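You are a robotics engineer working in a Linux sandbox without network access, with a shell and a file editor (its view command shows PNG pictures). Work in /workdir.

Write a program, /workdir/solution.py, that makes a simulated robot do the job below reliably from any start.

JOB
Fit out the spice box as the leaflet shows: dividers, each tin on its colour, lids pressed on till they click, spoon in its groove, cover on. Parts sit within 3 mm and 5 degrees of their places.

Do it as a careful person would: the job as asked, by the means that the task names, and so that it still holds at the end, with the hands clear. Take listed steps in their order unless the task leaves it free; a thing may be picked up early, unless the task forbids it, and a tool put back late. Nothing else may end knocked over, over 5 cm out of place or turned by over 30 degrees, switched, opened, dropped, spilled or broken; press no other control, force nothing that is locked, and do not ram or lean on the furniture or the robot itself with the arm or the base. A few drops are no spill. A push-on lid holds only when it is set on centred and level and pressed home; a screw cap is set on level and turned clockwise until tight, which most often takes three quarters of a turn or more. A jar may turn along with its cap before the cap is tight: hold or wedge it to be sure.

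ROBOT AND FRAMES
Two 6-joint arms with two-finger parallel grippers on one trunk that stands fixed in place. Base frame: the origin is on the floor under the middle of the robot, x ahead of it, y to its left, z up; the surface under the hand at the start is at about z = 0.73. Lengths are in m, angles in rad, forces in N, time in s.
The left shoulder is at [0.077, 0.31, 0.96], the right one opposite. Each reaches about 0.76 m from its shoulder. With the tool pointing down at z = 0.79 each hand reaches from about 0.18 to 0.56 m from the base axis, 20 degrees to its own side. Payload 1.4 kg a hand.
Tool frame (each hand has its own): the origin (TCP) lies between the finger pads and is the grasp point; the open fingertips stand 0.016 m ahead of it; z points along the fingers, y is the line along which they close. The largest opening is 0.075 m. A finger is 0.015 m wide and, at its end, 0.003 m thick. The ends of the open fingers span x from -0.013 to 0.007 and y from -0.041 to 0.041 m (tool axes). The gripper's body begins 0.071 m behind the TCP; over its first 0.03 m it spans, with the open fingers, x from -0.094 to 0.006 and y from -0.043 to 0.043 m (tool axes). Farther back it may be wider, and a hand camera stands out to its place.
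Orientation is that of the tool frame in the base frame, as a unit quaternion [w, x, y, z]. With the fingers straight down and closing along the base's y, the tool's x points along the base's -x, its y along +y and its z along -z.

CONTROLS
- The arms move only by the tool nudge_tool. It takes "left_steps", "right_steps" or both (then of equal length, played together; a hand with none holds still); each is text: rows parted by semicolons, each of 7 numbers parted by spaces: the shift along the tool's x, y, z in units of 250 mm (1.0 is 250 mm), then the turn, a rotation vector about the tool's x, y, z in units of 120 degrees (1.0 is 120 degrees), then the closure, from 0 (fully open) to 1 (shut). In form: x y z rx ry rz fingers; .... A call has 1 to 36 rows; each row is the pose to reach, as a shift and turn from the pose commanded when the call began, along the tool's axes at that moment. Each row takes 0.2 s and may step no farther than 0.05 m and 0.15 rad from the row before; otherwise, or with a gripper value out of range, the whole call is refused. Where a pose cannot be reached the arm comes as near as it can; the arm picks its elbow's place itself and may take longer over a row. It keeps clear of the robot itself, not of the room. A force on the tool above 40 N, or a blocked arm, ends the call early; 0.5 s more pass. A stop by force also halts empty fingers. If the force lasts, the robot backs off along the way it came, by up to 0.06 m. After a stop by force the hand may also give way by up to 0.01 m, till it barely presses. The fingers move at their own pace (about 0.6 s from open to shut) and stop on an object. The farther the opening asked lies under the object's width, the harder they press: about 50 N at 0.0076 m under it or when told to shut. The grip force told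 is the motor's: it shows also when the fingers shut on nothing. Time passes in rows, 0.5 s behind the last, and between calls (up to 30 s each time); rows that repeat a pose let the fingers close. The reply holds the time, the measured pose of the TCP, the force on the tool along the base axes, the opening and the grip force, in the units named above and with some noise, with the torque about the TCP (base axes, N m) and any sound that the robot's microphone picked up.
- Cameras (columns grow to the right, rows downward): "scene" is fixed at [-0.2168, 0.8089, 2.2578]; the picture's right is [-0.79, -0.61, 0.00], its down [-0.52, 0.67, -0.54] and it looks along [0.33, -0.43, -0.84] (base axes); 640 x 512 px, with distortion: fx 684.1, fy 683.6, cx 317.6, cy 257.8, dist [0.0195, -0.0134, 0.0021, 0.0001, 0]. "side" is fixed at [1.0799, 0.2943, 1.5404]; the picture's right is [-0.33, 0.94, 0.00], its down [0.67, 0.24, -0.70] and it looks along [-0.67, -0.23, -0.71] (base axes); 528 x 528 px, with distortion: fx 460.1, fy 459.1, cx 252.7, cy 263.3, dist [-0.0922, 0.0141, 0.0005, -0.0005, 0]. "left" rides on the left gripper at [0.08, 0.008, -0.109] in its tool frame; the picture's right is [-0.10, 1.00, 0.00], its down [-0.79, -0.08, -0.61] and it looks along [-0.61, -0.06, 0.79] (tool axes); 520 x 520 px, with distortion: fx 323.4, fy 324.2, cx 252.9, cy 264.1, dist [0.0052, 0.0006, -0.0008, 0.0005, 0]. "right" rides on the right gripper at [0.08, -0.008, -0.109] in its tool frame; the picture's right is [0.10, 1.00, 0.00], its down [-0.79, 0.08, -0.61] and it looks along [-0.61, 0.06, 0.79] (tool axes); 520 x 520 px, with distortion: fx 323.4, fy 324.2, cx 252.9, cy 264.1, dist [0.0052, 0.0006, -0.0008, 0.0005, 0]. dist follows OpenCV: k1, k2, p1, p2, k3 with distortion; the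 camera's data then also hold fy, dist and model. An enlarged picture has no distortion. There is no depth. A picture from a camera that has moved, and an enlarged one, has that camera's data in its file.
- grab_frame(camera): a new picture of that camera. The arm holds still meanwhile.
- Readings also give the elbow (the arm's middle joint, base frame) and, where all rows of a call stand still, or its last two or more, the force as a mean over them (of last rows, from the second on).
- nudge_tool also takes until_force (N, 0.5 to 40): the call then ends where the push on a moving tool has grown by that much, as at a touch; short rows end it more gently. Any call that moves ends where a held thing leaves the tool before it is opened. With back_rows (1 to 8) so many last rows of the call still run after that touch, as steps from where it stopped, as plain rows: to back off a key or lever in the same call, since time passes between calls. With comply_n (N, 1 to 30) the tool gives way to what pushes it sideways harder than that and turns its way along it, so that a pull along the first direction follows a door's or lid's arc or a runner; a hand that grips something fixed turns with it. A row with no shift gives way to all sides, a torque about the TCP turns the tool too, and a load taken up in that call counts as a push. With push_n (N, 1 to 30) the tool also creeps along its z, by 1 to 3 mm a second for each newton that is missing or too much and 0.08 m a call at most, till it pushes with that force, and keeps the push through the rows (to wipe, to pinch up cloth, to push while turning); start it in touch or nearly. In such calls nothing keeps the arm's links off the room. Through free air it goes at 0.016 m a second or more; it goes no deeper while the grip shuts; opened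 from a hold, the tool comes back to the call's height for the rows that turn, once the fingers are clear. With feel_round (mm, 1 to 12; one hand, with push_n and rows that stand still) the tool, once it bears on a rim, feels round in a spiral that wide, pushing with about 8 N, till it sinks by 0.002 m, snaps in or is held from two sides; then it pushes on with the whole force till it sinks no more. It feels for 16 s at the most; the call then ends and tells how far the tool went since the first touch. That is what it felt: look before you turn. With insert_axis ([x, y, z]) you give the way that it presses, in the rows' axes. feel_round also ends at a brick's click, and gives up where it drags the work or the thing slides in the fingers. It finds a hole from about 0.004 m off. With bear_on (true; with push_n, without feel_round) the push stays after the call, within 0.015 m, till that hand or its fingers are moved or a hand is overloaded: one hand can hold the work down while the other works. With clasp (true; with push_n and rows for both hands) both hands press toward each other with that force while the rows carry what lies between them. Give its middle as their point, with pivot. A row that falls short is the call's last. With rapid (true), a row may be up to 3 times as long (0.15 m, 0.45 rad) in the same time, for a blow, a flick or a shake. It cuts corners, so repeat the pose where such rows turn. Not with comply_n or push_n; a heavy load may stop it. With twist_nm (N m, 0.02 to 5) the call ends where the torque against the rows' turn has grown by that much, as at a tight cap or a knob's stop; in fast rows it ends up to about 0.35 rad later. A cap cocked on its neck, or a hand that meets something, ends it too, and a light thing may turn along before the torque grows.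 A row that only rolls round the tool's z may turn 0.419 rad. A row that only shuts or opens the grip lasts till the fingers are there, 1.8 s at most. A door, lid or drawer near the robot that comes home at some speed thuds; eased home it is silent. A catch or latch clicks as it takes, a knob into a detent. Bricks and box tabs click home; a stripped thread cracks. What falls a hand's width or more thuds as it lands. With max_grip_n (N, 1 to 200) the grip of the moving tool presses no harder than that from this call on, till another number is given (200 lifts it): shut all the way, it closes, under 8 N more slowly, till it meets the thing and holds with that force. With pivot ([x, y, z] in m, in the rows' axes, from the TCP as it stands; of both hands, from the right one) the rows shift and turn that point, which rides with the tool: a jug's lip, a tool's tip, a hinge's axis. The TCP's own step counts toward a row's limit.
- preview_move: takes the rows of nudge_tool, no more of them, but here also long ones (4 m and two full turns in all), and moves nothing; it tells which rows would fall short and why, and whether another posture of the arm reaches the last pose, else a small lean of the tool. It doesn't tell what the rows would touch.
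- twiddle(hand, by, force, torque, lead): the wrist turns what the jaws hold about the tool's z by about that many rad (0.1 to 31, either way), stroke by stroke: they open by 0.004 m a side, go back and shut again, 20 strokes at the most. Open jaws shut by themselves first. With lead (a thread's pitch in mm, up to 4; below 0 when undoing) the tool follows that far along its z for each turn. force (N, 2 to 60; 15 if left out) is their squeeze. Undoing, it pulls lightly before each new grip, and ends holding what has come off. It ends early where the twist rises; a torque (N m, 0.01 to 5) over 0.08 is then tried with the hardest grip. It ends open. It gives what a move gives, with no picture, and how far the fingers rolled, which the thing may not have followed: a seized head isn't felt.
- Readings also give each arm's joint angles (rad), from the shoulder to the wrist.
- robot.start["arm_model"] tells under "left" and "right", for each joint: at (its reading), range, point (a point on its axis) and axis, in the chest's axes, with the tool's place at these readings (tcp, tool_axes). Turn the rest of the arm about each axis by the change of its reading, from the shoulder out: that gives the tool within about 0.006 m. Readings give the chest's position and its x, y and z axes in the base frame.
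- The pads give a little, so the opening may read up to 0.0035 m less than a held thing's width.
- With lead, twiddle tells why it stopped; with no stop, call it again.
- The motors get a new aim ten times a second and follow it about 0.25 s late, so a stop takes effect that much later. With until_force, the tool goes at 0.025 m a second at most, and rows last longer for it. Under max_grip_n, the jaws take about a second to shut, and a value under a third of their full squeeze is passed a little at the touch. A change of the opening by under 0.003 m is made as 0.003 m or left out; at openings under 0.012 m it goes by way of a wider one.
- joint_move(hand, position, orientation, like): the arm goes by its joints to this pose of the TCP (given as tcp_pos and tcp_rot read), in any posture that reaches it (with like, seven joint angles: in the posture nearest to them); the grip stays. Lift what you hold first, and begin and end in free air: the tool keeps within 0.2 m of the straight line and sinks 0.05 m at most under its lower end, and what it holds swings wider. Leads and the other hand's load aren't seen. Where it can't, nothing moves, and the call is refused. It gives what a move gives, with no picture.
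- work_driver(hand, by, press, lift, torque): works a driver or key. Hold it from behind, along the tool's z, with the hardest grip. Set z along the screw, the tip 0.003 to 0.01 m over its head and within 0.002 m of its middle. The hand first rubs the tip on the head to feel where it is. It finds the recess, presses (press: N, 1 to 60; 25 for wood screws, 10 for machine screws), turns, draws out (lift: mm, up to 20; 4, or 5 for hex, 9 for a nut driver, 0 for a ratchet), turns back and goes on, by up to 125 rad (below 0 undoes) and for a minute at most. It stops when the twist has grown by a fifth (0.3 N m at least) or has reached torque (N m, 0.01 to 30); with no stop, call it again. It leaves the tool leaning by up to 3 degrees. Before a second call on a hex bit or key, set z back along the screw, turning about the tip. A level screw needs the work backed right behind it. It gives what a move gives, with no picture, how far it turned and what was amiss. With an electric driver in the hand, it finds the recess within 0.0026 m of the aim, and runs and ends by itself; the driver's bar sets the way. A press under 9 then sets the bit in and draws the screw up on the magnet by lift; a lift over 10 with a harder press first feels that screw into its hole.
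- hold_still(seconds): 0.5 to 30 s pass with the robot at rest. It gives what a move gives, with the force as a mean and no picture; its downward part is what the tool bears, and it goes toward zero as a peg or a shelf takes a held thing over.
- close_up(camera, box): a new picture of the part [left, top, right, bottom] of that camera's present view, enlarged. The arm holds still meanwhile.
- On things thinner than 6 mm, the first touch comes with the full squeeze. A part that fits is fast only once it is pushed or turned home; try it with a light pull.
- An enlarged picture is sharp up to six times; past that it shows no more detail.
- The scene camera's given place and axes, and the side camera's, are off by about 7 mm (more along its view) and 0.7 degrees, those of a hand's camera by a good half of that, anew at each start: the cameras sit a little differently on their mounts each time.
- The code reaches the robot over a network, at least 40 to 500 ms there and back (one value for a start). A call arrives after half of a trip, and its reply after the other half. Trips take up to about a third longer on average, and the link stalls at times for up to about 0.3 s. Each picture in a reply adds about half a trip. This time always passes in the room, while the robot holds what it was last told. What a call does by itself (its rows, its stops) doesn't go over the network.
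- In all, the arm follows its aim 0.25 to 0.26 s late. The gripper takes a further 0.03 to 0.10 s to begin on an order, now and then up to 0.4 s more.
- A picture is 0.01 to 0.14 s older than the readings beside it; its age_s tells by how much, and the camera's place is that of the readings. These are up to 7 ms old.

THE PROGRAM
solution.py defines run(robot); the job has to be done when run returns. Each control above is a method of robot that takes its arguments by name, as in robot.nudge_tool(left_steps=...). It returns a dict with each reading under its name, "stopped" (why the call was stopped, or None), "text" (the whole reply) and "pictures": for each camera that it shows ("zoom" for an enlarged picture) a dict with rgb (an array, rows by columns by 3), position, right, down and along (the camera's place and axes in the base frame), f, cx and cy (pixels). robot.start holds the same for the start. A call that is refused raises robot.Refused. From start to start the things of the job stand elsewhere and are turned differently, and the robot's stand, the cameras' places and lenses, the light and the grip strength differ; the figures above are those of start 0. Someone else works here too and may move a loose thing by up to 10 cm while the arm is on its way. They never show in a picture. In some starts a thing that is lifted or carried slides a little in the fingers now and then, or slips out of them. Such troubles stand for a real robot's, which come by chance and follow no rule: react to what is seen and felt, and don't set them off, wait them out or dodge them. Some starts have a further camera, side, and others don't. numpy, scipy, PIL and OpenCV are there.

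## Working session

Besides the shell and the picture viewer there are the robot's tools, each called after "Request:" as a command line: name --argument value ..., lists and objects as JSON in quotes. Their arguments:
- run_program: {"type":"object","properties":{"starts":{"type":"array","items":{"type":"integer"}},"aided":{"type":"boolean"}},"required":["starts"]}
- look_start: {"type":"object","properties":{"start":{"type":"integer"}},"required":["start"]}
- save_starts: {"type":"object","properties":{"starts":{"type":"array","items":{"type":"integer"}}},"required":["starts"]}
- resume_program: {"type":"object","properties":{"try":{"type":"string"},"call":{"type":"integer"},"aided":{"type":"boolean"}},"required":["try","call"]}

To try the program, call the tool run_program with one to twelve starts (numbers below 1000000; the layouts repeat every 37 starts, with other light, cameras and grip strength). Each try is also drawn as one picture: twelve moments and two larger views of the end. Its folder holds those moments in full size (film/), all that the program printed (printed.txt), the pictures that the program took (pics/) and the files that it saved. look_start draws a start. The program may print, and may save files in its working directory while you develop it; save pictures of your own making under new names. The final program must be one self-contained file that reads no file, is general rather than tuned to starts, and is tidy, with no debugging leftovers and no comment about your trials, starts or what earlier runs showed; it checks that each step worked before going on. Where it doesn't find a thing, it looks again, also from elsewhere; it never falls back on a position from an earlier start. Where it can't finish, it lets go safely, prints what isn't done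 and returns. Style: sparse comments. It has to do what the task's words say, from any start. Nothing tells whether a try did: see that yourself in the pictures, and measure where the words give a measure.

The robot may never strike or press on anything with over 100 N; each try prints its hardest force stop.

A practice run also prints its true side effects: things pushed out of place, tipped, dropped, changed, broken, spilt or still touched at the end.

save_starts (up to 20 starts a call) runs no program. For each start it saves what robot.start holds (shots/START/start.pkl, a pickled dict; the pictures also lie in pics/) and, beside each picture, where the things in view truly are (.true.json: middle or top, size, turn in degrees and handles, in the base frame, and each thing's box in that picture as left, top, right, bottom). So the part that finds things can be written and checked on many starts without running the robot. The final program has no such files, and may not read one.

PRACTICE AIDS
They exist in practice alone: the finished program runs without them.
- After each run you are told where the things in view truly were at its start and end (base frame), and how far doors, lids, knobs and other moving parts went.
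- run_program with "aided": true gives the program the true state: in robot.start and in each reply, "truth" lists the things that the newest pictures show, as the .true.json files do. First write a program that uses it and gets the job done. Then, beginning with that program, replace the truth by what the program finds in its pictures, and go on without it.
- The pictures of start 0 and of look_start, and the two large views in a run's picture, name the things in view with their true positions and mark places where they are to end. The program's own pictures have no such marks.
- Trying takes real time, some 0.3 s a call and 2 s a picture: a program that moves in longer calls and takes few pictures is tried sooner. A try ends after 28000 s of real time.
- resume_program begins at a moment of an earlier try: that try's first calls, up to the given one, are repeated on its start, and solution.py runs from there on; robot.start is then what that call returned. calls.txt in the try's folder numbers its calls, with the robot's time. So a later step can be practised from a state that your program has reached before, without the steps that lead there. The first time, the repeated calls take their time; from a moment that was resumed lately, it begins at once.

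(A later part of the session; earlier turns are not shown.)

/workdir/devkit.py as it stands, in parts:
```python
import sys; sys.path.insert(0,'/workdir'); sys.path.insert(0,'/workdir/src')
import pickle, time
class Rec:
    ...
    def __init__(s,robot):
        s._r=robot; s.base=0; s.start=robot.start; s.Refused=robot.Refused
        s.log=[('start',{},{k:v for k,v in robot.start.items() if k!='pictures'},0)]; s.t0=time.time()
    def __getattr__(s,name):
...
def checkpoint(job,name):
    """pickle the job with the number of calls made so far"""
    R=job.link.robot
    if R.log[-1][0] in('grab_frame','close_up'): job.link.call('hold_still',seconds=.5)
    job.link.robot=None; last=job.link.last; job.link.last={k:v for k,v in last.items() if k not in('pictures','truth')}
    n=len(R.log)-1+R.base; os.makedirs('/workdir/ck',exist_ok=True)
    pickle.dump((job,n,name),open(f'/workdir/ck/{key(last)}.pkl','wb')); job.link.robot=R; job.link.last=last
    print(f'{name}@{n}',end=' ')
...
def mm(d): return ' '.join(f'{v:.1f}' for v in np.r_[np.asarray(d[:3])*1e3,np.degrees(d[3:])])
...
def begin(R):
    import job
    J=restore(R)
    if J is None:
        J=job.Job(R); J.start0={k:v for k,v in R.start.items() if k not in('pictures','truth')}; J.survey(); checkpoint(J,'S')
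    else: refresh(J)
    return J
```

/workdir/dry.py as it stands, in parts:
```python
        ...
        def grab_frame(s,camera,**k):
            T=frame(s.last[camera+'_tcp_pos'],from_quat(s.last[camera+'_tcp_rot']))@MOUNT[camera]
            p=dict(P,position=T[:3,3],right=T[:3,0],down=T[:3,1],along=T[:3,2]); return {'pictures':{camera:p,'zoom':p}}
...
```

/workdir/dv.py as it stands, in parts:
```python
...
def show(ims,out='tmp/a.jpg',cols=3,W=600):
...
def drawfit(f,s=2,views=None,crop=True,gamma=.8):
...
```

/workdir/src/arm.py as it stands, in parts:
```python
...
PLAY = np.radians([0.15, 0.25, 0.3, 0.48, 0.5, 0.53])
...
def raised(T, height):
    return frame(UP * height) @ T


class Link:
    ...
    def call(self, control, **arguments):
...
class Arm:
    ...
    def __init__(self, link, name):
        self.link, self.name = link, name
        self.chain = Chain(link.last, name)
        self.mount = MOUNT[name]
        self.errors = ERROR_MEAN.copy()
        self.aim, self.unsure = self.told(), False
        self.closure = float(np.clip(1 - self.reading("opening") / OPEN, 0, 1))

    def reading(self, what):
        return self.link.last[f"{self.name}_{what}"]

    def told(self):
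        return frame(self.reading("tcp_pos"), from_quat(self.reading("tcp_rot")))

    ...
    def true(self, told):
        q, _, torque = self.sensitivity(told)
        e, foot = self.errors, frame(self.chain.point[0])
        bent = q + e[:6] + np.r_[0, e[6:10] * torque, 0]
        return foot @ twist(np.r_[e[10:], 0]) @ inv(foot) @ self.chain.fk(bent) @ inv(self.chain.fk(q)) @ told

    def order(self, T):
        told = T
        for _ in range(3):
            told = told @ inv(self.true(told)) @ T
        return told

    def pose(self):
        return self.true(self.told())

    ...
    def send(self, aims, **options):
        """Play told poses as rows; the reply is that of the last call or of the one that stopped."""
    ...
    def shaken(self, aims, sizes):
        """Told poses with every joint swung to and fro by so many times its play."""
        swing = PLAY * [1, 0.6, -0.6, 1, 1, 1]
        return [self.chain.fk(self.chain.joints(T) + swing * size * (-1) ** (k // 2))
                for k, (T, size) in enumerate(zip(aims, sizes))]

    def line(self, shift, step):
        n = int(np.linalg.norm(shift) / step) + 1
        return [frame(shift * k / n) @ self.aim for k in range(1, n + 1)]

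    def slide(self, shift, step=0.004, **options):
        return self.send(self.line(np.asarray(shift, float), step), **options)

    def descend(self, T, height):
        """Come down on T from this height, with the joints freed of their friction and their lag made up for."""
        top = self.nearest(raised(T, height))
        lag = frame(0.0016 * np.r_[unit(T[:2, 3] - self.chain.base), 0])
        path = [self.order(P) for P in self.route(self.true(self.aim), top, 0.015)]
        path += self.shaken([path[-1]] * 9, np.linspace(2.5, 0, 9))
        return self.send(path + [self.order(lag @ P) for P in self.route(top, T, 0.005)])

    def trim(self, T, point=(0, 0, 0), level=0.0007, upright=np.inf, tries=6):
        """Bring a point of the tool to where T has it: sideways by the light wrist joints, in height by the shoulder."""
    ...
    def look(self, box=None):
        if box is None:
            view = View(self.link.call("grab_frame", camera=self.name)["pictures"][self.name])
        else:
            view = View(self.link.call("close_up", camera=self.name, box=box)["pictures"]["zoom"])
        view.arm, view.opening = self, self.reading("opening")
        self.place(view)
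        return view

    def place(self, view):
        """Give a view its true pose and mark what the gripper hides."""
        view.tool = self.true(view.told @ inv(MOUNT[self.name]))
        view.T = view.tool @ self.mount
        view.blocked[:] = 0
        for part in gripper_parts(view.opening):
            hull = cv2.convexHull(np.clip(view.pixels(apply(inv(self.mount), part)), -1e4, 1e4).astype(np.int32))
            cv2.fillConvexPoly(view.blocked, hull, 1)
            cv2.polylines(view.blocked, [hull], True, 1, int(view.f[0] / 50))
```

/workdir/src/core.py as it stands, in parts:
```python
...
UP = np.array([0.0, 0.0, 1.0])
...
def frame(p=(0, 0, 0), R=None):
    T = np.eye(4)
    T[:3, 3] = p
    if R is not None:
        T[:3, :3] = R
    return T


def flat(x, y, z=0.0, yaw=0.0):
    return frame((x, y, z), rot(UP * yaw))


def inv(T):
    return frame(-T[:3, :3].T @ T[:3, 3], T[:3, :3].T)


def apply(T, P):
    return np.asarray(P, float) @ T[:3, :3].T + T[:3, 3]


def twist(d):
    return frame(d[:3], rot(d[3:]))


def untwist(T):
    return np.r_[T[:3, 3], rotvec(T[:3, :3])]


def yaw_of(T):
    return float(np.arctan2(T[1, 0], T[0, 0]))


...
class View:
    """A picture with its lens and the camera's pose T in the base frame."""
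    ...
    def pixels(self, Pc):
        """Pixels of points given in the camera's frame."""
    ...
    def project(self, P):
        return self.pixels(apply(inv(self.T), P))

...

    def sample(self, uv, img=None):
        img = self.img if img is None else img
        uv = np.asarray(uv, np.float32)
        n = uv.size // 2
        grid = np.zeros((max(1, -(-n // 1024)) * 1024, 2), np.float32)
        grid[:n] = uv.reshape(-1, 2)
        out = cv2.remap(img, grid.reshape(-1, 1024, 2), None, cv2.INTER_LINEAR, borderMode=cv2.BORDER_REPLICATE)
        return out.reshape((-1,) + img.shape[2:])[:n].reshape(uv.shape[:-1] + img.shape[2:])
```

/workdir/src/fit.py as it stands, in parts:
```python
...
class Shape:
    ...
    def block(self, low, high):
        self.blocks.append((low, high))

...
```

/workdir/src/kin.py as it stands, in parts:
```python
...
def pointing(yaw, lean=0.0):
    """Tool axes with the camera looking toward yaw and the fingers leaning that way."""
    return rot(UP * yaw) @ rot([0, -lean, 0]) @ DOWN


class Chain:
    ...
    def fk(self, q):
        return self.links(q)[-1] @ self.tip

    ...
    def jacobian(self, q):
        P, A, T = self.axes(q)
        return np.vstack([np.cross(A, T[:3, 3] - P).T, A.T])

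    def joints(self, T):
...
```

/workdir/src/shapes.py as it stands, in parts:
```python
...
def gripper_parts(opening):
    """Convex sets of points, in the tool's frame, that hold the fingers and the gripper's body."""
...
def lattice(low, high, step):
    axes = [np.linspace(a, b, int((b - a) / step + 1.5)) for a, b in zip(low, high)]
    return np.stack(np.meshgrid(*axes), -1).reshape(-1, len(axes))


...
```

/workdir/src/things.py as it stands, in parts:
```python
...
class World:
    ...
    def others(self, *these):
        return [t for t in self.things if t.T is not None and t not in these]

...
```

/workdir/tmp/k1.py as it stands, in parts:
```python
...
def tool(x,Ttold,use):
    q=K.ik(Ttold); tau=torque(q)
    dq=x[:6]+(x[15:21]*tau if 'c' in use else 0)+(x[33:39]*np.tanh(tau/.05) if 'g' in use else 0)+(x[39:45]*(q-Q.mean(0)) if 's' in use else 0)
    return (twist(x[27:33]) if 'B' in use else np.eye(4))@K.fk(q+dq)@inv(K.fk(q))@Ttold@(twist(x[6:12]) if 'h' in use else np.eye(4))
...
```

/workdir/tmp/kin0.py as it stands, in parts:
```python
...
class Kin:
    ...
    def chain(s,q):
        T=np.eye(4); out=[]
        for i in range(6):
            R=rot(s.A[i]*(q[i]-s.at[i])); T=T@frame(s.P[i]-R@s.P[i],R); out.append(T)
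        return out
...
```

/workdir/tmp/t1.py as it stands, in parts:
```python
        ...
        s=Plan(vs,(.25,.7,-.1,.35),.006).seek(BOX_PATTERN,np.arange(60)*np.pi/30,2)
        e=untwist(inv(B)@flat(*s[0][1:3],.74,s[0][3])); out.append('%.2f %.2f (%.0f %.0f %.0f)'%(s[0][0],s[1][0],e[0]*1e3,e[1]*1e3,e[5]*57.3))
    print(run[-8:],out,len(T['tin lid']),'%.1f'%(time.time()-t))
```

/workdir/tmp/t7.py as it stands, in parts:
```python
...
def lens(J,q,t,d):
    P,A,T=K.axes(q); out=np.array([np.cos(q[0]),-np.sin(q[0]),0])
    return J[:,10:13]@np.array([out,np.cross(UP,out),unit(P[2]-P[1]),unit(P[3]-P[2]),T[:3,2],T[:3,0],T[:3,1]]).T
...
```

Request:
resume_program --try "020_start0" --call 40 --aided true

```text
start 0: the program ran to its end; ended at 134 s after 39 calls; force stops 0; side effects: spice long is still touched; picture: runs/021_start0/film.png
truly, at the start (base frame, m): spice box middle [0.515, 0.132, 0.749], turned -97.0 degrees; long divider middle [0.387, 0.411, 0.749], turned -75.0 degrees; short divider middle [0.355, 0.402, 0.749], turned -75.0 degrees; short divider middle [0.322, 0.393, 0.749], turned -75.0 degrees; cardamom tin middle [0.441, -0.033, 0.751], turned -157.0 degrees; ginger tin middle [0.277, -0.081, 0.751], turned -19.0 degrees; cinnamon tin middle [0.477, -0.176, 0.751], turned -102.0 degrees; cloves tin middle [0.352, -0.193, 0.751], turned 137.0 degrees; pepper tin middle [0.421, -0.284, 0.751], turned -115.0 degrees; fennel tin middle [0.362, -0.037, 0.751], turned 23.0 degrees; steel spice spoon middle [0.339, 0.245, 0.733], turned 124.0 degrees; spice box cover middle [0.528, 0.37, 0.768], turned -88.0 degrees; tin lid middle [0.555, -0.028, 0.742], turned 154.0 degrees; tin lid middle [0.39, -0.114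, 0.742], turned -167.0 degrees; tin lid middle [0.335, -0.327, 0.742], turned -169.0 degrees; tin lid middle [0.687, -0.237, 0.742], turned -78.0 degrees
truly, at the end (base frame, m): spice box middle [0.515, 0.132, 0.749], turned -97.0 degrees; long divider middle [0.536, 0.129, 0.783], turned 83.0 degrees; short divider middle [0.355, 0.402, 0.749], turned -75.0 degrees; short divider middle [0.322, 0.393, 0.749], turned -75.0 degrees; cardamom tin middle [0.441, -0.033, 0.751], turned -157.0 degrees; ginger tin middle [0.277, -0.081, 0.751], turned -19.0 degrees; cinnamon tin middle [0.477, -0.176, 0.751], turned -102.0 degrees; cloves tin middle [0.352, -0.193, 0.751], turned 137.0 degrees; pepper tin middle [0.421, -0.284, 0.751], turned -115.0 degrees; fennel tin middle [0.362, -0.037, 0.751], turned 23.0 degrees; steel spice spoon middle [0.339, 0.245, 0.733], turned 124.0 degrees; spice box cover middle [0.528, 0.37, 0.768], turned -88.0 degrees; tin lid middle [0.555, -0.028, 0.742], turned 154.0 degrees; tin lid middle [0.39, -0.114, 0.742], turned -167.0 degrees; tin lid middle [0.335, -0.327, 0.742], turned -169.0 degrees; tin lid middle [0.687, -0.237, 0.742], turned -78.0 degrees
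restored, off by 0.0004
H@50 hover aim 49.1 read -0.2 -2.9 53.3 -0.3 -0.5 0.8 | cam 0.8 -3.4 52.6 -0.4 -1.0 0.7 | slip 0.4 -0.1 -0.5 -0.6 | F [1.2, -0.6, 1.7] [749.0, 807.0]
desc aim 32.8 read 0.1 0.8 37.9 -0.1 -0.2 -0.0 | cam 0.8 1.0 39.0 -0.2 -0.2 -0.2 | slip -0.1 -0.0 0.9 -0.1 | F [-0.6, 0.5, 2.0] [749.0, 792.0]
0 aim 28.8 read 0.9 3.3 32.2 0.4 -0.0 -0.1 | cam 2.2 3.2 33.4 0.3 0.0 -0.3 | slip -0.2 -0.1 1.0 0.1 | F [-8.9, 4.2, 0.6] [749.0, 786.0]
1 aim 24.8 read 0.6 3.0 27.2 0.0 -0.1 -0.0 | cam 1.3 2.7 27.9 -0.1 -0.1 -0.3 | slip -0.3 -0.1 1.0 0.1 | F [6.7, -2.3, 3.0] [749.0, 781.0]
2 aim 20.8 read -0.2 2.7 26.4 0.5 -0.1 0.0 | cam 1.1 2.7 28.0 0.6 -0.0 -0.3 | slip -0.3 -0.1 1.0 0.1 | F [5.6, -3.6, 6.9] [749.0, 781.0]
3 aim 16.8 read 0.6 2.7 25.2 0.5 -0.1 -0.1 | cam 1.2 2.8 27.9 0.5 -0.0 -0.3 | slip -0.2 -0.1 1.0 0.0 | F [-1.1, -0.4, 8.1] [749.0, 781.0]
4 aim 12.8 read -1.0 2.7 24.3 0.7 0.2 0.2 | cam 0.9 2.9 27.8 0.8 0.3 -0.3 | slip -0.3 -0.1 1.0 0.0 | F [-6.3, 2.2, 12.7] [749.0, 781.0]
5 aim 8.8 read -1.2 2.9 23.3 0.4 0.6 0.2 | cam 0.8 3.1 27.8 0.7 0.6 -0.3 | slip -0.3 -0.0 1.2 -0.2 | F [-5.5, 2.0, 15.7] [749.0, 781.0]
6 aim 4.8 read -1.8 2.9 22.0 0.7 0.9 0.3 | cam 0.5 3.3 27.5 1.1 1.0 -0.3 | slip -0.3 0.0 1.1 -0.2 | F [-0.5, -2.5, 22.7] [749.0, 781.0]
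7 aim 0.8 read -2.9 1.9 20.6 0.6 1.2 0.3 | cam 0.2 3.4 27.4 1.2 1.1 -0.3 | slip -0.4 -0.0 1.0 -0.3 | F [-2.1, -3.4, 24.8] [749.0, 781.0]
8 aim -3.2 read -4.0 1.5 19.5 0.3 1.6 0.2 | cam -0.3 3.7 27.1 1.0 1.5 -0.3 | slip -0.4 0.1 1.0 -0.3 | F [-1.4, -3.7, 28.6] [749.0, 781.0]
9 aim -7.2 read -4.8 0.5 16.2 0.4 2.1 0.3 | cam -3.7 0.6 18.2 -1.2 1.8 -0.4 | slip -0.4 0.1 0.9 -0.4 | F [-3.3, -3.7, 29.4] [749.0, 781.0]
up aim 4.8 read -3.6 3.7 22.0 1.0 1.9 0.3 | cam -1.1 4.2 26.8 1.3 1.9 -0.3 | slip -0.4 0.1 0.8 -0.4 | F [-6.4, -1.0, 20.7] [749.0, 781.0]
up aim 16.8 read -3.7 4.3 24.5 1.1 1.7 0.3 | cam -1.3 4.4 27.2 1.1 1.7 -0.2 | slip -0.5 0.0 1.0 -0.4 | F [-8.3, 0.1, 7.2] [749.0, 781.0]
up aim 28.8 read -1.3 3.3 28.7 0.5 0.5 0.3 | cam 0.2 2.8 29.1 0.4 0.4 -0.2 | slip -0.4 0.0 1.1 -0.4 | F [-3.6, 0.8, 0.1] [749.0, 783.0]
```

```bash
cd /workdir && ./py - <<'E'
import re
s=open('src/arm.py').read()
s=s.replace('''    def line(self, shift, step):''','''    def wrist_turns(self, point, shift, yaw=0.0):
        """Turns of the three wrist joints that shift a point of the tool sideways and turn it about the vertical."""
        J = self.chain.jacobian(self.chain.joints(self.aim))
        J[:3] += np.cross(J[3:].T, self.aim[:3, :3] @ point).T
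        return np.r_[0, 0, 0, np.linalg.solve(J[[0, 1, 5], 3:], np.r_[shift[:2], yaw])]

    def swayed(self, aims, turns, sizes):
        return [self.chain.fk(self.chain.joints(T) + turns * size) for T, size in zip(aims, sizes)]

    def line(self, shift, step):''')
open('src/arm.py','w').write(s)
E
cat > solution.py <<'E'
import sys; sys.path.insert(0,'/workdir')
from devkit import *
from job import *
@harness
def run(R):
    J=begin(R); W=J.world; box=W.box; thing=W.dividers[0]; trip,seat=J.trip,J.seat; arm=trip.arm; half=.09
    A,B=np.array([-half,0,0]),np.array([half,0,0])
    def meas(tag):
        r=R.grab_frame(camera=arm.name); view=View(r['pictures'][arm.name]); view.arm,view.opening=arm,arm.reading('opening'); arm.place(view)
        tr={t['name']:t for t in r.get('truth',[])}
        f=Fit([view],thing.shape,view.tool@trip.held,[.003,.0005,.003,.004,.04,.004],reach=(.005,.003,.0015,.0008),faint=.03)
        b=Fit([view],box.shape,box.T,[.01,.01,.01,.05,.05,.05],[(thing.shape,f.T)],reach=(.008,.005,.003,.0015,.001))
        X=inv(b.T@seat)@f.T; trip.held=inv(view.tool)@f.T
        note(tag,'aim %.1f'%(1e3*(arm.true(arm.aim)@trip.held)[2,3]-740),'A',mm(np.r_[apply(X,A)-A]),'B',mm(apply(X,B)-B),'| held',mm(untwist(trip.grasp.T@trip.held)[[0,1,2,4]]),'%.2f %.2f'%(f.support,b.support),'| F',arm.reading('wrist_force')[2],'true',round(tr['long divider']['centre'][2]*1e3-753))
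        box.put(flat(*b.T[:2,3],box.T[2,3],yaw_of(b.T)))
        return X
    rng=np.random.default_rng(0)
    for trial in range(5):
        off=rng.uniform(-1,1,3)*[.0005,.002,.008]*(trial>0)
        note('trial',off*1e3)
        meas('hover')
        S=box.T@seat@flat(off[0],off[1],0,off[2])
        tilted=S@frame(A+[.001,0,0],rot([0,-.045,0]))@frame(-A)
        goal,a=tilted@inv(trip.held),apply(trip.held,A)
        arm.descend(raised(goal,.032),.008); meas('desc')
        S=box.T@seat@flat(off[0],off[1],0,off[2]); tilted=S@frame(A+[.001,0,0],rot([0,-.045,0]))@frame(-A)
        goal,a=tilted@inv(trip.held),apply(trip.held,A)
        arm.trim(raised(goal,.031),a,.001,tries=3); X=meas('trim')
        n=24; drop=apply(X,A)[2]-.028+.007
        path=[frame(-UP*drop*min(1,(k+1)/(n*.7)))@arm.aim for k in range(n)]
        wave=np.sin(2*np.pi*np.arange(1,n+1)/12)
        arm.send(arm.swayed(path,arm.wrist_turns(a,S[:3,1]*.006),wave)); X=meas('A in')
        P=arm.true(arm.aim)@trip.held
        Q=frame(-S[:3,0]*.003)@P@frame(A,rot([0,.045,0]))@frame(-A)
        path=[arm.order(P@twist(untwist(inv(P)@Q)*min(1,(k+1)/(n*.7)))@inv(trip.held)) for k in range(n)]
        arm.send(arm.swayed(path,arm.wrist_turns(a,np.zeros(3),.03),wave)); X=meas('B in')
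        for k in range(3):
            path=arm.line(-UP*.007,.001); arm.send(arm.shaken(path,np.full(len(path),1.))+path[-1:]); X=meas('down')
            if X[2,3]>.021-.005*k: break
        arm.slide(UP*(.045-(arm.true(arm.aim)@trip.held)[2,3]+.74),.003)
E
```

```text
(no output)
```

Request:
resume_program --try "021_start0" --call 50 --aided true

```text
start 0: the program ran to its end; ended at 256 s after 81 calls; force stops 0; side effects: spice long is still touched; picture: runs/022_start0/film.png
truly, at the start (base frame, m): spice box middle [0.515, 0.132, 0.749], turned -97.0 degrees; long divider middle [0.387, 0.411, 0.749], turned -75.0 degrees; short divider middle [0.355, 0.402, 0.749], turned -75.0 degrees; short divider middle [0.322, 0.393, 0.749], turned -75.0 degrees; cardamom tin middle [0.441, -0.033, 0.751], turned -157.0 degrees; ginger tin middle [0.277, -0.081, 0.751], turned -19.0 degrees; cinnamon tin middle [0.477, -0.176, 0.751], turned -102.0 degrees; cloves tin middle [0.352, -0.193, 0.751], turned 137.0 degrees; pepper tin middle [0.421, -0.284, 0.751], turned -115.0 degrees; fennel tin middle [0.362, -0.037, 0.751], turned 23.0 degrees; steel spice spoon middle [0.339, 0.245, 0.733], turned 124.0 degrees; spice box cover middle [0.528, 0.37, 0.768], turned -88.0 degrees; tin lid middle [0.555, -0.028, 0.742], turned 154.0 degrees; tin lid middle [0.39, -0.114, 0.742], turned -167.0 degrees; tin lid middle [0.335, -0.327, 0.742], turned -169.0 degrees; tin lid middle [0.687, -0.237, 0.742], turned -78.0 degrees
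truly, at the end (base frame, m): spice box middle [0.517, 0.129, 0.786], turned -97.0 degrees; long divider middle [0.535, 0.127, 0.8], turned 83.0 degrees; short divider middle [0.355, 0.402, 0.749], turned -75.0 degrees; short divider middle [0.322, 0.393, 0.749], turned -75.0 degrees; cardamom tin middle [0.441, -0.033, 0.751], turned -157.0 degrees; ginger tin middle [0.277, -0.081, 0.751], turned -19.0 degrees; cinnamon tin middle [0.477, -0.176, 0.751], turned -102.0 degrees; cloves tin middle [0.352, -0.193, 0.751], turned 137.0 degrees; pepper tin middle [0.421, -0.284, 0.751], turned -115.0 degrees; fennel tin middle [0.362, -0.037, 0.751], turned 23.0 degrees; steel spice spoon middle [0.339, 0.245, 0.733], turned 124.0 degrees; spice box cover middle [0.528, 0.37, 0.768], turned -88.0 degrees; tin lid middle [0.555, -0.028, 0.742], turned 154.0 degrees; tin lid middle [0.39, -0.114, 0.742], turned -167.0 degrees; tin lid middle [0.335, -0.327, 0.742], turned -169.0 degrees; tin lid middle [0.687, -0.237, 0.742], turned -78.0 degrees
restored, off by 0.0001
```

```bash
cd /workdir && cat runs/022_start0/notes.txt
```

```text
trial [ 0. -0. -0.]
hover aim 48.6 A 1.0 -4.5 50.6 B 1.0 -2.3 54.7 | held 2.4 -0.5 -0.4 -1.4 0.95 0.85 | F 0.6 true 54
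desc aim 36.1 A 1.6 0.6 35.8 B 1.4 0.3 44.3 | held 2.3 -0.5 0.8 -1.5 0.89 0.88 | F 0.8 true 40
trim aim 36.6 A 1.7 0.7 35.9 B 1.5 0.4 45.1 | held 2.4 -0.5 1.3 -1.7 0.89 0.88 | F 0.8 true 40
A in aim 22.1 A 1.6 0.1 19.5 B 1.4 -0.2 28.1 | held 2.4 -0.6 1.7 -1.9 0.85 0.89 | F -0.4 true 23
B in aim 18.0 A 0.6 0.1 18.1 B 0.6 -1.1 21.7 | held 2.4 -0.6 1.6 -1.9 0.84 0.87 | F 0.8 true 19
down aim 11.2 A 0.6 0.0 14.3 B 0.6 -0.7 17.5 | held 2.5 -0.5 1.8 -2.1 0.85 0.87 | F 3.0 true 15
down aim 2.0 A 1.3 -0.1 1.9 B 1.2 -0.5 7.0 | held 3.0 -0.6 -0.4 -2.7 0.91 0.88 | F 0.3 true 6
down aim -6.7 A 1.4 -0.3 -5.9 B 1.3 -0.6 0.8 | held 3.5 -0.6 -2.1 -3.1 0.98 0.87 | F 4.3 true 1
trial [-0.5  1.3  6.6]
hover aim 46.7 A 1.8 1.3 40.3 B 1.6 1.3 46.9 | held 3.1 -0.6 -0.4 -3.0 0.88 0.85 | F -3.1 true 45
desc aim 36.9 A 0.3 1.4 38.3 B 0.1 2.2 45.6 | held 2.7 -0.5 1.7 -2.6 0.89 0.86 | F 2.0 true 41
trim aim 37.2 A 1.6 -1.0 32.9 B 1.3 -0.2 42.5 | held 2.9 -0.5 2.0 -3.1 0.95 0.85 | F 1.2 true 37
A in aim 25.5 A 1.9 2.3 25.4 B 1.7 2.9 33.0 | held 2.7 -0.5 2.1 -2.8 0.88 0.87 | F 0.8 true 28
B in aim 21.5 A 1.2 4.0 26.8 B 1.2 4.8 30.2 | held 2.5 -0.5 2.1 -2.9 0.89 0.93 | F 7.2 true 28
down aim 14.4 A 0.8 4.1 27.3 B 0.8 4.8 29.1 | held 2.4 -0.5 2.0 -2.9 0.90 0.93 | F 14.1 true 28
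trial [0.1 0.9 0.7]
hover aim 44.8 A -1.2 0.9 40.7 B -1.3 1.6 43.7 | held 1.4 -0.6 1.8 -3.6 0.84 0.93 | F -1.8 true 42
desc aim 37.1 A 0.2 1.2 37.1 B 0.0 2.0 44.4 | held 1.2 -0.4 4.0 -3.3 0.82 0.84 | F 1.5 true 38
trim aim 37.7 A 1.5 0.0 37.1 B 1.3 0.9 45.9 | held 1.1 -0.4 4.3 -3.5 0.79 0.92 | F -0.3 true 39
A in aim 19.9 A 0.1 -0.6 15.9 B -0.2 -2.5 25.9 | held 2.4 -0.5 2.6 -4.4 0.79 0.86 | F 0.6 true 21
B in aim 15.2 A -0.5 0.3 15.9 B -0.6 -1.6 20.0 | held 2.7 -0.6 2.0 -4.5 0.79 0.93 | F 0.1 true 19
down aim 8.5 A 0.1 0.1 8.2 B -0.0 -1.4 13.6 | held 3.0 -0.6 2.3 -5.2 0.71 0.92 | F 1.3 true 11
down aim 1.4 A 0.8 0.0 1.1 B 0.7 -1.5 8.9 | held 3.5 -0.6 2.3 -6.0 0.85 0.92 | F 0.1 true 5
down aim -5.4 A 0.7 0.0 -2.5 B 0.6 -1.7 3.2 | held 4.0 -0.7 2.4 -6.4 0.84 0.91 | F 2.8 true 0
trial [ 0.4  1.3 -8. ]
hover aim 46.0 A -0.0 -0.9 38.9 B -0.2 -1.7 46.3 | held 3.3 -0.6 3.5 -6.4 0.91 0.93 | F -2.1 true 42
desc aim 34.5 A 1.7 4.2 34.5 B 1.6 3.4 41.6 | held 3.4 -0.6 3.1 -6.1 0.87 0.92 | F 0.0 true 37
trim aim 34.8 A 1.1 0.5 29.0 B 0.9 -1.2 37.0 | held 3.0 -0.5 3.8 -6.2 0.85 0.93 | F -1.3 true 32
A in aim 26.3 A 3.9 3.3 24.8 B 3.7 0.8 33.7 | held 3.2 -0.5 3.3 -5.9 0.85 0.92 | F 0.7 true 28
B in aim 22.2 A 2.4 8.2 24.0 B 2.3 3.4 27.4 | held 3.3 -0.5 3.2 -6.0 0.84 0.87 | F 0.3 true 26
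down aim 13.1 A 2.7 5.5 16.0 B 2.5 1.9 23.0 | held 3.8 -0.6 1.2 -7.2 0.71 0.88 | F 3.1 true 22
down aim 5.0 A 3.7 5.8 8.6 B 3.3 2.0 19.6 | held 4.5 -0.7 0.1 -8.4 0.61 0.88 | F 7.0 true 18
down aim -6.3 A 4.4 6.0 -3.5 B 3.5 1.9 14.2 | held 5.4 -0.9 -4.1 -11.0 0.92 0.88 | F 10.4 true 14
trial [ 0.4 -1.9  3.7]
hover aim 46.2 A 4.1 4.0 34.3 B 3.4 0.0 50.4 | held 5.6 -1.0 -2.7 -10.6 0.81 0.87 | F -1.6 true 50
desc aim 38.1 A -0.5 0.3 40.1 B -0.6 1.4 44.7 | held 4.4 -0.8 0.4 -9.5 0.78 0.92 | F 1.8 true 47
trim aim 37.3 A 2.7 -2.3 35.7 B 2.5 -1.6 43.6 | held 5.2 -0.9 -0.1 -9.8 0.72 0.93 | F 1.2 true 45
A in aim 22.5 A 1.4 -0.4 20.8 B 1.2 -2.4 27.9 | held 5.4 -0.9 -0.2 -10.1 0.87 0.94 | F 1.4 true 29
B in aim 19.3 A -1.6 -0.4 17.9 B -1.6 -2.2 17.9 | held 4.8 -0.9 0.5 -10.1 0.79 0.92 | F 1.2 true 22
down aim 11.1 A -1.9 -0.4 8.0 B -2.0 -2.1 11.8 | held 4.2 -1.0 -0.9 -11.3 0.68 0.93 | F -1.6 true 16
down aim 0.0 A -2.2 -0.8 -1.5 B -2.4 -2.2 6.8 | held 4.6 -1.2 -4.9 -13.0 0.91 0.92 | F 1.0 true 12
down aim -7.4 A -2.9 -0.4 -4.9 B -3.0 -2.0 1.0 | held 4.1 -1.1 -5.4 -12.8 0.91 0.92 | F 2.2 true 8
```

```bash
cd /workdir && ./py - <<'E'
s=open('src/arm.py').read()
s=s.replace('''    def swayed(self, aims, turns, sizes):
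        return [self.chain.fk(self.chain.joints(T) + turns * size) for T, size in zip(aims, sizes)]
''','''    def wiggle(self, aims, size):
        """Go through told poses while the wrist swings ever less, so that nothing stays held by friction."""
        k = np.arange(1, len(aims) + 1)
        waves = np.sin(2 * np.pi * np.outer(k, [0, 0, 0, 1 / 4.5, 1 / 6, 1 / 3.6])) * PLAY * [0, 0, 0, 1, 1, 1.3]
        fade = size * np.minimum(2 - 2 * k / len(aims), 1)
        return self.send([self.chain.fk(self.chain.joints(T) + w * f) for T, w, f in zip(aims, waves, fade)])
''')
s=s.replace('''        for part in gripper_parts(view.opening):
            hull = cv2.convexHull(np.clip(view.pixels(apply(inv(self.mount), part)), -1e4, 1e4).astype(np.int32))
            cv2.fillConvexPoly(view.blocked, hull, 1)
            cv2.polylines(view.blocked, [hull], True, 1, int(view.f[0] / 50))
''','''        for part in gripper_parts(view.opening):
            view.block(apply(view.tool, part), 0.02)
''')
open('src/arm.py','w').write(s)
s=open('src/core.py').read()
s=s.replace('''    def sample(self, uv''','''    def block(self, P, margin):
        """Mark the hull of these points as hidden."""
        hull = cv2.convexHull(np.clip(self.project(P), -1e4, 1e4).astype(np.int32))
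        cv2.fillConvexPoly(self.blocked, hull, 1)
        cv2.polylines(self.blocked, [hull], True, 1, int(self.f[0] * margin))

    def sample(self, uv''')
open('src/core.py','w').write(s)
s=open('src/job.py').read()
s=s.replace('''    def bring(self, thing, base, seat):''','''    def other(self, arm):
        return self.arms[arm is self.arms[0]]

    def watch(self, arm):
        """Have an idle arm look at the box from its own side."""
        eye = np.array(LOOKOUT[arm.name])
        way = self.world.box.T[:3, 3] - eye
        R = pointing(np.arctan2(way[1], way[0]), np.arctan2(np.hypot(*way[:2]), -way[2]) - 0.32)
        T = frame(eye - R @ arm.mount[:3, 3], R)
        if np.linalg.norm(untwist(inv(arm.true(arm.aim)) @ T)) > 0.06:
            arm.closure = 0.0
            self.travel(arm, T)
            arm.skew = np.eye(4)

    def observe(self, trip):
        """Where the held thing is, seen from its own hand and from the other, each set right by the box."""
        world, arm, thing, box, mate = self.world, trip.arm, trip.thing, self.world.box, self.other(trip.arm)
        own = arm.look()
        T = own.tool @ trip.held
        scene = [(t.shape, t.T) for t in world.others(box, world.leaflet)]
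        fit = Fit([own], box.shape, box.T, [0.01, 0.01, 0.01, 0.03, 0.03, 0.05], scene + [(thing.shape, T)],
                  [0.008, 0.008, 0, 0, 0, 0.04])
        moved = untwist(inv(box.T) @ fit.T)  #dev
        box.put(flat(*fit.T[:2, 3], box.T[2, 3], yaw_of(fit.T)))
        own.T, own.tool = box.T @ inv(fit.T) @ own.T, box.T @ inv(fit.T) @ own.tool
        T = own.tool @ trip.held
        far = mate.zoom(apply(box.T, lattice((-0.105, -0.11, -0.01), (0.105, 0.075, 0.06), 0.1)))
        far.T = mate.skew @ far.T
        sight = Fit([far], box.shape, box.T, [0.01, 0.01, 0.01, 0.01, 0.01, 0.02], scene + [(thing.shape, T)],
                    [0.01, 0.01, 0, 0, 0, 0.02])
        mate.skew, far.T = box.T @ inv(sight.T) @ mate.skew, box.T @ inv(sight.T) @ far.T
        for part in gripper_parts(own.opening):
            far.block(apply(own.tool, part), 0.005)
        side = np.abs(trip.held[1, :2])
        scene = [(t.shape, t.T) for t in world.others(world.leaflet)]
        held = Fit([own, far], thing.shape, T, np.r_[0.004 - 0.0035 * side, 0.004, 0.004 + 0.06 * side, 0.004], scene,
                   reach=(0.005, 0.003, 0.0015, 0.0008), faint=0.03)
        trip.held = inv(own.tool) @ held.T
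        self.debug = fit, sight, held  #dev
        self.said = "box %.2f %.2f held %.2f %d | " % (fit.support, sight.support, held.support, held.count) + mm(untwist(trip.grasp.T @ trip.held)[[0, 1, 2, 4]]) + " | moved " + mm(moved[[0, 1, 2, 5]])  #dev
        return held.T

    def bring(self, thing, base, seat):''')
s=s.replace('''RELAY = 1.2
''','''RELAY = 1.2
LOOKOUT = {"left": (0.29, 0.47, 1.05), "right": (0.28, -0.28, 1.05)}
''')
open('src/job.py','w').write(s)
s=open('src/arm.py').read()
s=s.replace('''    def place(self, view):''','''    def zoom(self, P):
        """An enlarged picture of the points P."""
        pic = self.link.robot.start["pictures"][self.name] if False else self.lens  #dev
        uv = self.lens.pixels(apply(inv(self.pose() @ self.mount), P))
        half = np.clip(np.ptp(uv, axis=0).max() / 2 + 4, 44, 250)
        centre = np.clip((uv.min(0) + uv.max(0)) / 2, half, self.lens.w - half)
        return self.look([int(v) for v in (*(centre - half), *(centre + half))])

    def place(self, view):''').replace('''        pic = self.link.robot.start["pictures"][self.name] if False else self.lens  #dev
''','')
s=s.replace('''            view = View(self.link.call("grab_frame", camera=self.name)["pictures"][self.name])''','''            view = self.lens = View(self.link.call("grab_frame", camera=self.name)["pictures"][self.name])''')
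s=s.replace('''        self.aim, self.unsure = self.told(), False
''','''        self.aim, self.unsure = self.told(), False
        self.lens, self.skew = None, np.eye(4)
''')
open('src/arm.py','w').write(s)
s=open('devkit.py').read()
s=s.replace('''    job.link.robot=None;''','''    job.debug=None
    for a in job.arms:
        if a.lens is not None: a.lens=__import__('copy').copy(a.lens); a.lens.rgb=a.lens.img=a.lens.maps=a.lens.blocked=None
    job.link.robot=None;''')
open('devkit.py','w').write(s)
E
cat > solution.py <<'E'
import sys; sys.path.insert(0,'/workdir')
from devkit import *
from job import *
from dv import drawfit, show
@harness
def run(R):
    J=begin(R); W=J.world; box=W.box; thing=W.dividers[0]; trip,seat=J.trip,J.seat; arm=trip.arm; half=.09
    J.watch(J.other(arm)); J.other(arm).look()
    E=np.array([[-half,0,0],[half,0,0]]); n=[0]
    def meas(tag):
        T=J.observe(trip); X=inv(box.T@seat)@T; e=apply(X,E)-E
        tr={t['name']:t for t in R.log[-1][2].get('truth',[])}
        note(tag,'aim %.1f'%(1e3*(arm.true(arm.aim)@trip.held)[2,3]-740),'A',mm(e[0]),'B',mm(e[1]),'|',J.said,'| F',arm.reading('wrist_force')[2],'true',round(tr['long divider']['centre'][2]*1e3-753) if 'long divider' in tr else None)
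        n[0]+=1
        if n[0] in(1,3): show(drawfit(J.debug[1],2,crop=False)+drawfit(J.debug[2],2,crop=False),f'tmp/o{n[0]}.jpg',3,700)
        return T,X,e
    rng=np.random.default_rng(0)
    for trial in range(5):
        off=rng.uniform(-1,1,3)*[.001,.002,.008]*(trial>0)
        note('trial',off*1e3)
        meas('hover')
        goal=box.T@seat@flat(off[0],off[1],0,off[2])@inv(trip.held)
        arm.descend(raised(goal,.024),.012)
        for step in range(14):
            T,X,e=meas(str(step)); target=box.T@seat
            if e[:,2].max()<.0012: break
            if e[:,2].max()<.0268:
                goal=arm.order(raised(target,max(X[2,3]-.011,-.005))@inv(trip.held)); d=untwist(inv(arm.aim)@goal)
                arm.wiggle([arm.aim@twist(d*min(1,k/8)) for k in range(1,11)],1.8)
            elif np.ptp(e[:,2])>.009: break
            else:
                turns=arm.wrist_turns(trip.held[:3,3],target[:3,3]-T[:3,3],-yaw_of(X))
                arm.wiggle([arm.chain.fk(arm.chain.joints(arm.aim)+turns)]*16,2.5)
        arm.slide(UP*(.045-(arm.true(arm.aim)@trip.held)[2,3]+.74),.003)
E
```

```text
(no output)
```

Request:
resume_program --try "021_start0" --call 50 --aided true

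```text
start 0: the program ran to its end; ended at 328 s after 144 calls; force stops 0; side effects: spice long is still touched; picture: runs/023_start0/film.png
truly, at the start (base frame, m): spice box middle [0.515, 0.132, 0.749], turned -97.0 degrees; long divider middle [0.387, 0.411, 0.749], turned -75.0 degrees; short divider middle [0.355, 0.402, 0.749], turned -75.0 degrees; short divider middle [0.322, 0.393, 0.749], turned -75.0 degrees; cardamom tin middle [0.441, -0.033, 0.751], turned -157.0 degrees; ginger tin middle [0.277, -0.081, 0.751], turned -19.0 degrees; cinnamon tin middle [0.477, -0.176, 0.751], turned -102.0 degrees; cloves tin middle [0.352, -0.193, 0.751], turned 137.0 degrees; pepper tin middle [0.421, -0.284, 0.751], turned -115.0 degrees; fennel tin middle [0.362, -0.037, 0.751], turned 23.0 degrees; steel spice spoon middle [0.339, 0.245, 0.733], turned 124.0 degrees; spice box cover middle [0.528, 0.37, 0.768], turned -88.0 degrees; tin lid middle [0.555, -0.028, 0.742], turned 154.0 degrees; tin lid middle [0.39, -0.114, 0.742], turned -167.0 degrees; tin lid middle [0.335, -0.327, 0.742], turned -169.0 degrees; tin lid middle [0.687, -0.237, 0.742], turned -78.0 degrees
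truly, at the end (base frame, m): spice box middle [0.515, 0.132, 0.749], turned -97.0 degrees; long divider middle [0.534, 0.129, 0.796], turned 83.0 degrees; short divider middle [0.355, 0.402, 0.749], turned -75.0 degrees; short divider middle [0.322, 0.393, 0.749], turned -75.0 degrees; cardamom tin middle [0.441, -0.033, 0.751], turned -157.0 degrees; ginger tin middle [0.277, -0.081, 0.751], turned -19.0 degrees; cinnamon tin middle [0.477, -0.176, 0.751], turned -102.0 degrees; cloves tin middle [0.352, -0.193, 0.751], turned 137.0 degrees; pepper tin middle [0.421, -0.284, 0.751], turned -115.0 degrees; fennel tin middle [0.362, -0.037, 0.751], turned 23.0 degrees; steel spice spoon middle [0.339, 0.245, 0.733], turned 124.0 degrees; spice box cover middle [0.528, 0.37, 0.768], turned -88.0 degrees; tin lid middle [0.555, -0.028, 0.742], turned 154.0 degrees; tin lid middle [0.39, -0.114, 0.742], turned -167.0 degrees; tin lid middle [0.335, -0.327, 0.742], turned -169.0 degrees; tin lid middle [0.687, -0.237, 0.742], turned -78.0 degrees
restored, off by 0.0001
```

```bash
cd /workdir && cat runs/023_start0/notes.txt
```

```text
trial [ 0. -0. -0.]
hover aim 50.1 A -0.0 -4.4 54.0 B -0.0 -2.0 53.3 | box 0.85 0.71 held 0.79 242 | 1.3 -0.1 1.0 0.1 | moved -0.1 -0.2 0.1 0.0 | F 1.7 true 54
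0 aim 22.7 A 1.4 0.5 27.7 B 1.4 0.2 27.7 | box 0.88 0.68 held 0.86 256 | 1.2 -0.1 0.9 0.3 | moved -1.8 0.4 -0.5 0.2 | F 2.1 true 28
1 aim 23.4 A 1.4 0.2 21.0 B 1.2 1.0 27.7 | box 0.87 0.67 held 0.84 255 | 2.0 -0.0 1.4 -2.0 | moved 2.1 -0.7 0.3 -0.2 | F 0.3 true 25
2 aim 23.8 A 0.1 -0.0 21.5 B 0.0 -0.3 26.9 | box 0.87 0.66 held 0.87 260 | 2.1 -0.0 1.6 -2.2 | moved -1.4 0.7 0.2 0.2 | F -0.2 true 24
3 aim 23.8 A -0.1 0.4 24.1 B -0.2 0.0 29.6 | box 0.87 0.68 held 0.85 258 | 2.2 -0.0 1.6 -2.3 | moved -0.1 -0.2 -0.2 -0.0 | F 0.2 true 27
4 aim 23.8 A 0.1 -0.5 22.4 B -0.0 -1.3 29.1 | box 0.87 0.66 held 0.87 269 | 2.2 -0.0 1.6 -2.6 | moved 0.3 0.2 0.1 0.0 | F 0.5 true 26
5 aim 24.0 A 0.3 0.5 21.9 B 0.2 0.6 28.5 | box 0.88 0.66 held 0.88 268 | 2.2 -0.0 1.7 -2.6 | moved -0.5 0.1 0.1 0.0 | F -0.8 true 25
6 aim 24.1 A 0.0 0.6 20.6 B -0.1 0.4 27.7 | box 0.88 0.66 held 0.88 268 | 2.2 -0.0 1.7 -2.7 | moved 0.7 -0.3 0.6 -0.1 | F -1.4 true 24
7 aim 24.1 A 0.6 0.5 22.7 B 0.5 1.1 29.9 | box 0.87 0.67 held 0.88 272 | 2.3 0.0 1.7 -2.7 | moved -0.5 0.5 -0.3 0.1 | F 1.0 true 26
8 aim 24.2 A -0.2 -0.4 20.5 B -0.4 -1.8 28.4 | box 0.88 0.67 held 0.86 261 | 2.5 -0.0 1.7 -3.2 | moved 0.2 -0.5 0.3 -0.0 | F 0.4 true 24
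9 aim 24.4 A 0.0 0.2 19.0 B -0.1 0.5 27.0 | box 0.87 0.65 held 0.86 256 | 2.5 -0.0 1.9 -3.2 | moved 0.4 0.1 0.7 0.0 | F -1.7 true 23
10 aim 24.5 A 0.2 -0.3 19.8 B 0.0 -1.0 28.3 | box 0.87 0.67 held 0.87 263 | 2.5 -0.0 2.0 -3.4 | moved -0.4 0.1 0.5 0.0 | F -1.1 true 24
11 aim 24.5 A 0.1 -0.3 20.1 B -0.1 0.0 28.2 | box 0.87 0.65 held 0.86 263 | 2.5 -0.0 1.9 -3.4 | moved 0.3 0.2 0.6 -0.1 | F 0.0 true 24
12 aim 24.4 A 0.6 -0.3 22.5 B 0.4 0.2 30.7 | box 0.87 0.65 held 0.88 271 | 2.6 0.0 1.7 -3.4 | moved -0.2 0.2 -0.0 0.0 | F 0.9 true 27
13 aim 24.6 A 0.2 0.7 23.1 B 0.1 1.0 31.0 | box 0.87 0.67 held 0.88 270 | 2.5 0.0 1.9 -3.3 | moved 0.1 -0.4 -0.2 -0.0 | F -0.6 true 27
trial [-0.9669  1.2531  6.6041]
hover aim 48.6 A -0.2 -0.6 40.0 B -0.5 -0.6 48.7 | box 0.87 0.69 held 0.72 210 | 2.3 0.2 5.4 -3.7 | moved -0.2 0.5 1.8 0.0 | F -2.6 true 44
0 aim 22.1 A 0.3 1.8 27.1 B 0.2 3.1 34.4 | box 0.93 0.67 held 0.54 160 | 2.5 0.1 4.8 -5.8 | moved -0.3 -0.0 -1.2 0.0 | F 9.9 true 28
1 aim 22.4 A 0.3 1.8 27.1 B 0.2 3.1 34.5 | box 0.93 0.67 held 0.52 149 | 2.7 0.1 4.9 -6.2 | moved 0.0 -0.5 -1.4 -0.0 | F 5.4 true 28
2 aim 22.3 A 0.3 2.2 27.0 B 0.2 2.8 34.1 | box 0.93 0.66 held 0.54 155 | 2.8 0.1 4.8 -6.2 | moved -0.0 -0.3 -1.1 -0.0 | F 9.5 true 28
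3 aim 22.6 A 0.2 2.8 26.9 B 0.0 2.3 34.3 | box 0.93 0.67 held 0.56 160 | 2.8 0.1 4.8 -6.4 | moved -0.3 -0.7 -1.3 0.1 | F 5.0 true 28
4 aim 22.9 A -0.5 2.7 26.9 B -0.6 2.0 34.7 | box 0.93 0.66 held 0.55 155 | 2.3 0.1 5.0 -6.6 | moved 0.2 -0.7 -1.2 -0.0 | F 7.5 true 28
5 aim 22.8 A -1.0 2.2 26.8 B -1.0 -0.2 29.2 | box 0.93 0.65 held 0.54 136 | 1.9 0.1 4.8 -5.3 | moved -0.5 0.2 -0.5 0.1 | F 2.6 true 25
6 aim 22.5 A -3.5 -1.2 27.0 B -3.5 -0.1 27.1 | box 0.93 0.65 held 0.58 163 | 0.4 0.1 4.5 -4.3 | moved 1.4 -0.2 -0.4 -0.1 | F 0.7 true 24
7 aim 21.8 A -3.5 -1.2 26.7 B -3.5 -0.2 27.2 | box 0.93 0.66 held 0.57 160 | -0.4 0.1 4.4 -3.9 | moved 0.2 0.1 -0.6 -0.0 | F 1.3 true 24
8 aim 21.2 A -0.8 -0.5 25.0 B -0.8 -0.2 25.5 | box 0.92 0.64 held 0.54 150 | 0.2 0.1 4.4 -2.9 | moved 1.6 -0.5 -0.5 -0.2 | F 1.4 true 22
9 aim 12.6 A -0.0 -0.6 10.4 B -0.0 -0.6 12.9 | box 0.93 0.60 held 0.46 113 | 1.8 -0.0 4.0 -4.1 | moved -0.3 1.2 0.8 -0.0 | F -0.9 true 9
10 aim -0.9 A 0.8 0.2 6.2 B 0.8 -0.0 6.2 | box 0.92 0.59 held 0.52 125 | 3.0 0.2 3.8 -4.2 | moved 0.1 0.3 -1.2 -0.0 | F 5.1 true 4
11 aim -7.8 A 0.4 0.4 -0.9 B 0.4 0.0 0.1 | box 0.91 0.56 held 0.92 164 | 3.2 0.1 2.0 -4.9 | moved -0.9 0.1 -1.1 0.1 | F 5.7 true 0
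trial [0.2133 0.918  0.698 ]
hover aim 45.5 A 0.6 0.3 41.7 B 0.6 0.1 42.4 | box 0.92 0.68 held 0.82 251 | 2.9 -0.1 2.5 -4.8 | moved -0.2 0.1 1.4 0.0 | F -2.2 true 42
0 aim 22.4 A 0.8 0.9 27.0 B 0.8 0.6 27.3 | box 0.93 0.66 held 0.87 249 | 3.0 -0.1 2.1 -4.9 | moved -0.2 0.4 -0.7 0.1 | F 4.9 true 27
1 aim 22.9 A 0.5 0.5 22.2 B 0.5 0.4 22.0 | box 0.93 0.65 held 0.86 231 | 2.9 -0.0 2.4 -4.9 | moved 0.3 -0.2 0.7 -0.0 | F -1.8 true 22
2 aim 9.8 A 0.7 0.4 12.5 B 0.7 0.1 12.5 | box 0.93 0.62 held 0.83 205 | 3.0 -0.1 2.3 -4.9 | moved -0.5 0.1 -0.2 0.0 | F 0.8 true 13
3 aim 0.2 A 0.6 -0.3 1.4 B 0.6 -0.6 2.0 | box 0.91 0.56 held 0.79 179 | 3.3 0.0 2.2 -5.2 | moved -0.4 0.2 -0.1 0.1 | F 1.6 true 2
4 aim -6.2 A 0.6 0.1 -1.2 B 0.6 -0.1 0.5 | box 0.90 0.56 held 0.91 162 | 3.5 -0.0 2.3 -5.6 | moved 0.4 -0.2 -0.9 -0.1 | F 5.6 true 0
trial [ 0.8701  1.2634 -7.9562]
hover aim 46.5 A 0.0 0.5 43.2 B 0.0 0.6 44.2 | box 0.92 0.69 held 0.76 227 | 2.7 -0.0 3.8 -5.4 | moved -0.9 0.3 1.4 0.1 | F -2.3 true 43
0 aim 21.5 A 0.9 2.4 27.9 B 0.9 1.7 28.0 | box 0.89 0.66 held 0.87 242 | 3.0 -0.0 2.5 -5.3 | moved 0.4 -0.1 -0.9 -0.1 | F 5.8 true 28
1 aim 21.7 A 1.1 3.4 27.8 B 1.1 2.1 27.9 | box 0.88 0.66 held 0.89 235 | 3.1 0.0 2.5 -5.6 | moved -0.2 0.1 -0.8 0.1 | F 6.8 true 28
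2 aim 22.1 A 0.8 2.4 27.7 B 0.8 2.2 27.9 | box 0.88 0.68 held 0.87 236 | 3.1 0.0 2.6 -5.8 | moved -0.8 -0.1 -0.9 0.1 | F 6.4 true 28
3 aim 22.4 A 0.6 1.3 27.9 B 0.6 2.1 27.8 | box 0.88 0.66 held 0.86 236 | 3.2 0.0 2.6 -5.9 | moved 0.4 -1.1 -0.8 -0.1 | F 2.6 true 28
4 aim 23.2 A 0.1 -0.4 22.8 B -0.1 -0.6 30.7 | box 0.93 0.65 held 0.82 236 | 4.2 -0.0 3.3 -8.3 | moved 0.7 -0.3 -0.2 -0.0 | F 0.7 true 27
5 aim 23.3 A 0.5 -0.4 21.9 B 0.4 -0.7 29.8 | box 0.93 0.66 held 0.84 238 | 4.2 -0.0 3.3 -8.4 | moved -0.4 0.1 -0.1 0.0 | F 0.7 true 26
6 aim 23.5 A 1.0 -0.4 18.6 B 0.7 -1.5 28.1 | box 0.88 0.65 held 0.85 236 | 4.3 -0.0 3.5 -9.0 | moved -0.0 0.6 0.6 0.1 | F -0.2 true 23
trial [ 0.7148 -1.8657  3.6745]
hover aim 46.1 A -1.2 -4.5 36.2 B -1.4 -5.0 45.1 | box 0.88 0.69 held 0.76 225 | 3.3 0.0 4.4 -9.1 | moved -0.4 0.6 2.0 -0.0 | F -2.9 true 40
0 aim 21.6 A -1.1 -2.1 27.4 B -1.1 -0.7 27.6 | box 0.92 0.65 held 0.82 210 | 2.8 -0.1 3.2 -9.2 | moved 0.8 0.2 -1.0 -0.1 | F 4.2 true 28
1 aim 21.6 A -1.7 -0.3 19.4 B -1.7 -0.7 19.1 | box 0.92 0.59 held 0.82 201 | 2.3 -0.0 3.3 -9.1 | moved 0.7 0.2 1.4 -0.0 | F -1.5 true 19
2 aim 7.0 A -0.7 0.1 8.1 B -0.7 -0.1 7.8 | box 0.92 0.56 held 0.70 171 | 3.0 -0.0 3.3 -9.1 | moved 0.9 -0.4 0.1 -0.2 | F -0.3 true 8
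3 aim -4.9 A 1.0 0.2 -2.4 B 1.0 -0.1 0.7 | box 0.91 0.58 held 0.84 148 | 4.9 -0.0 2.9 -10.3 | moved -0.0 0.1 -0.4 0.0 | F 5.6 true 0
```

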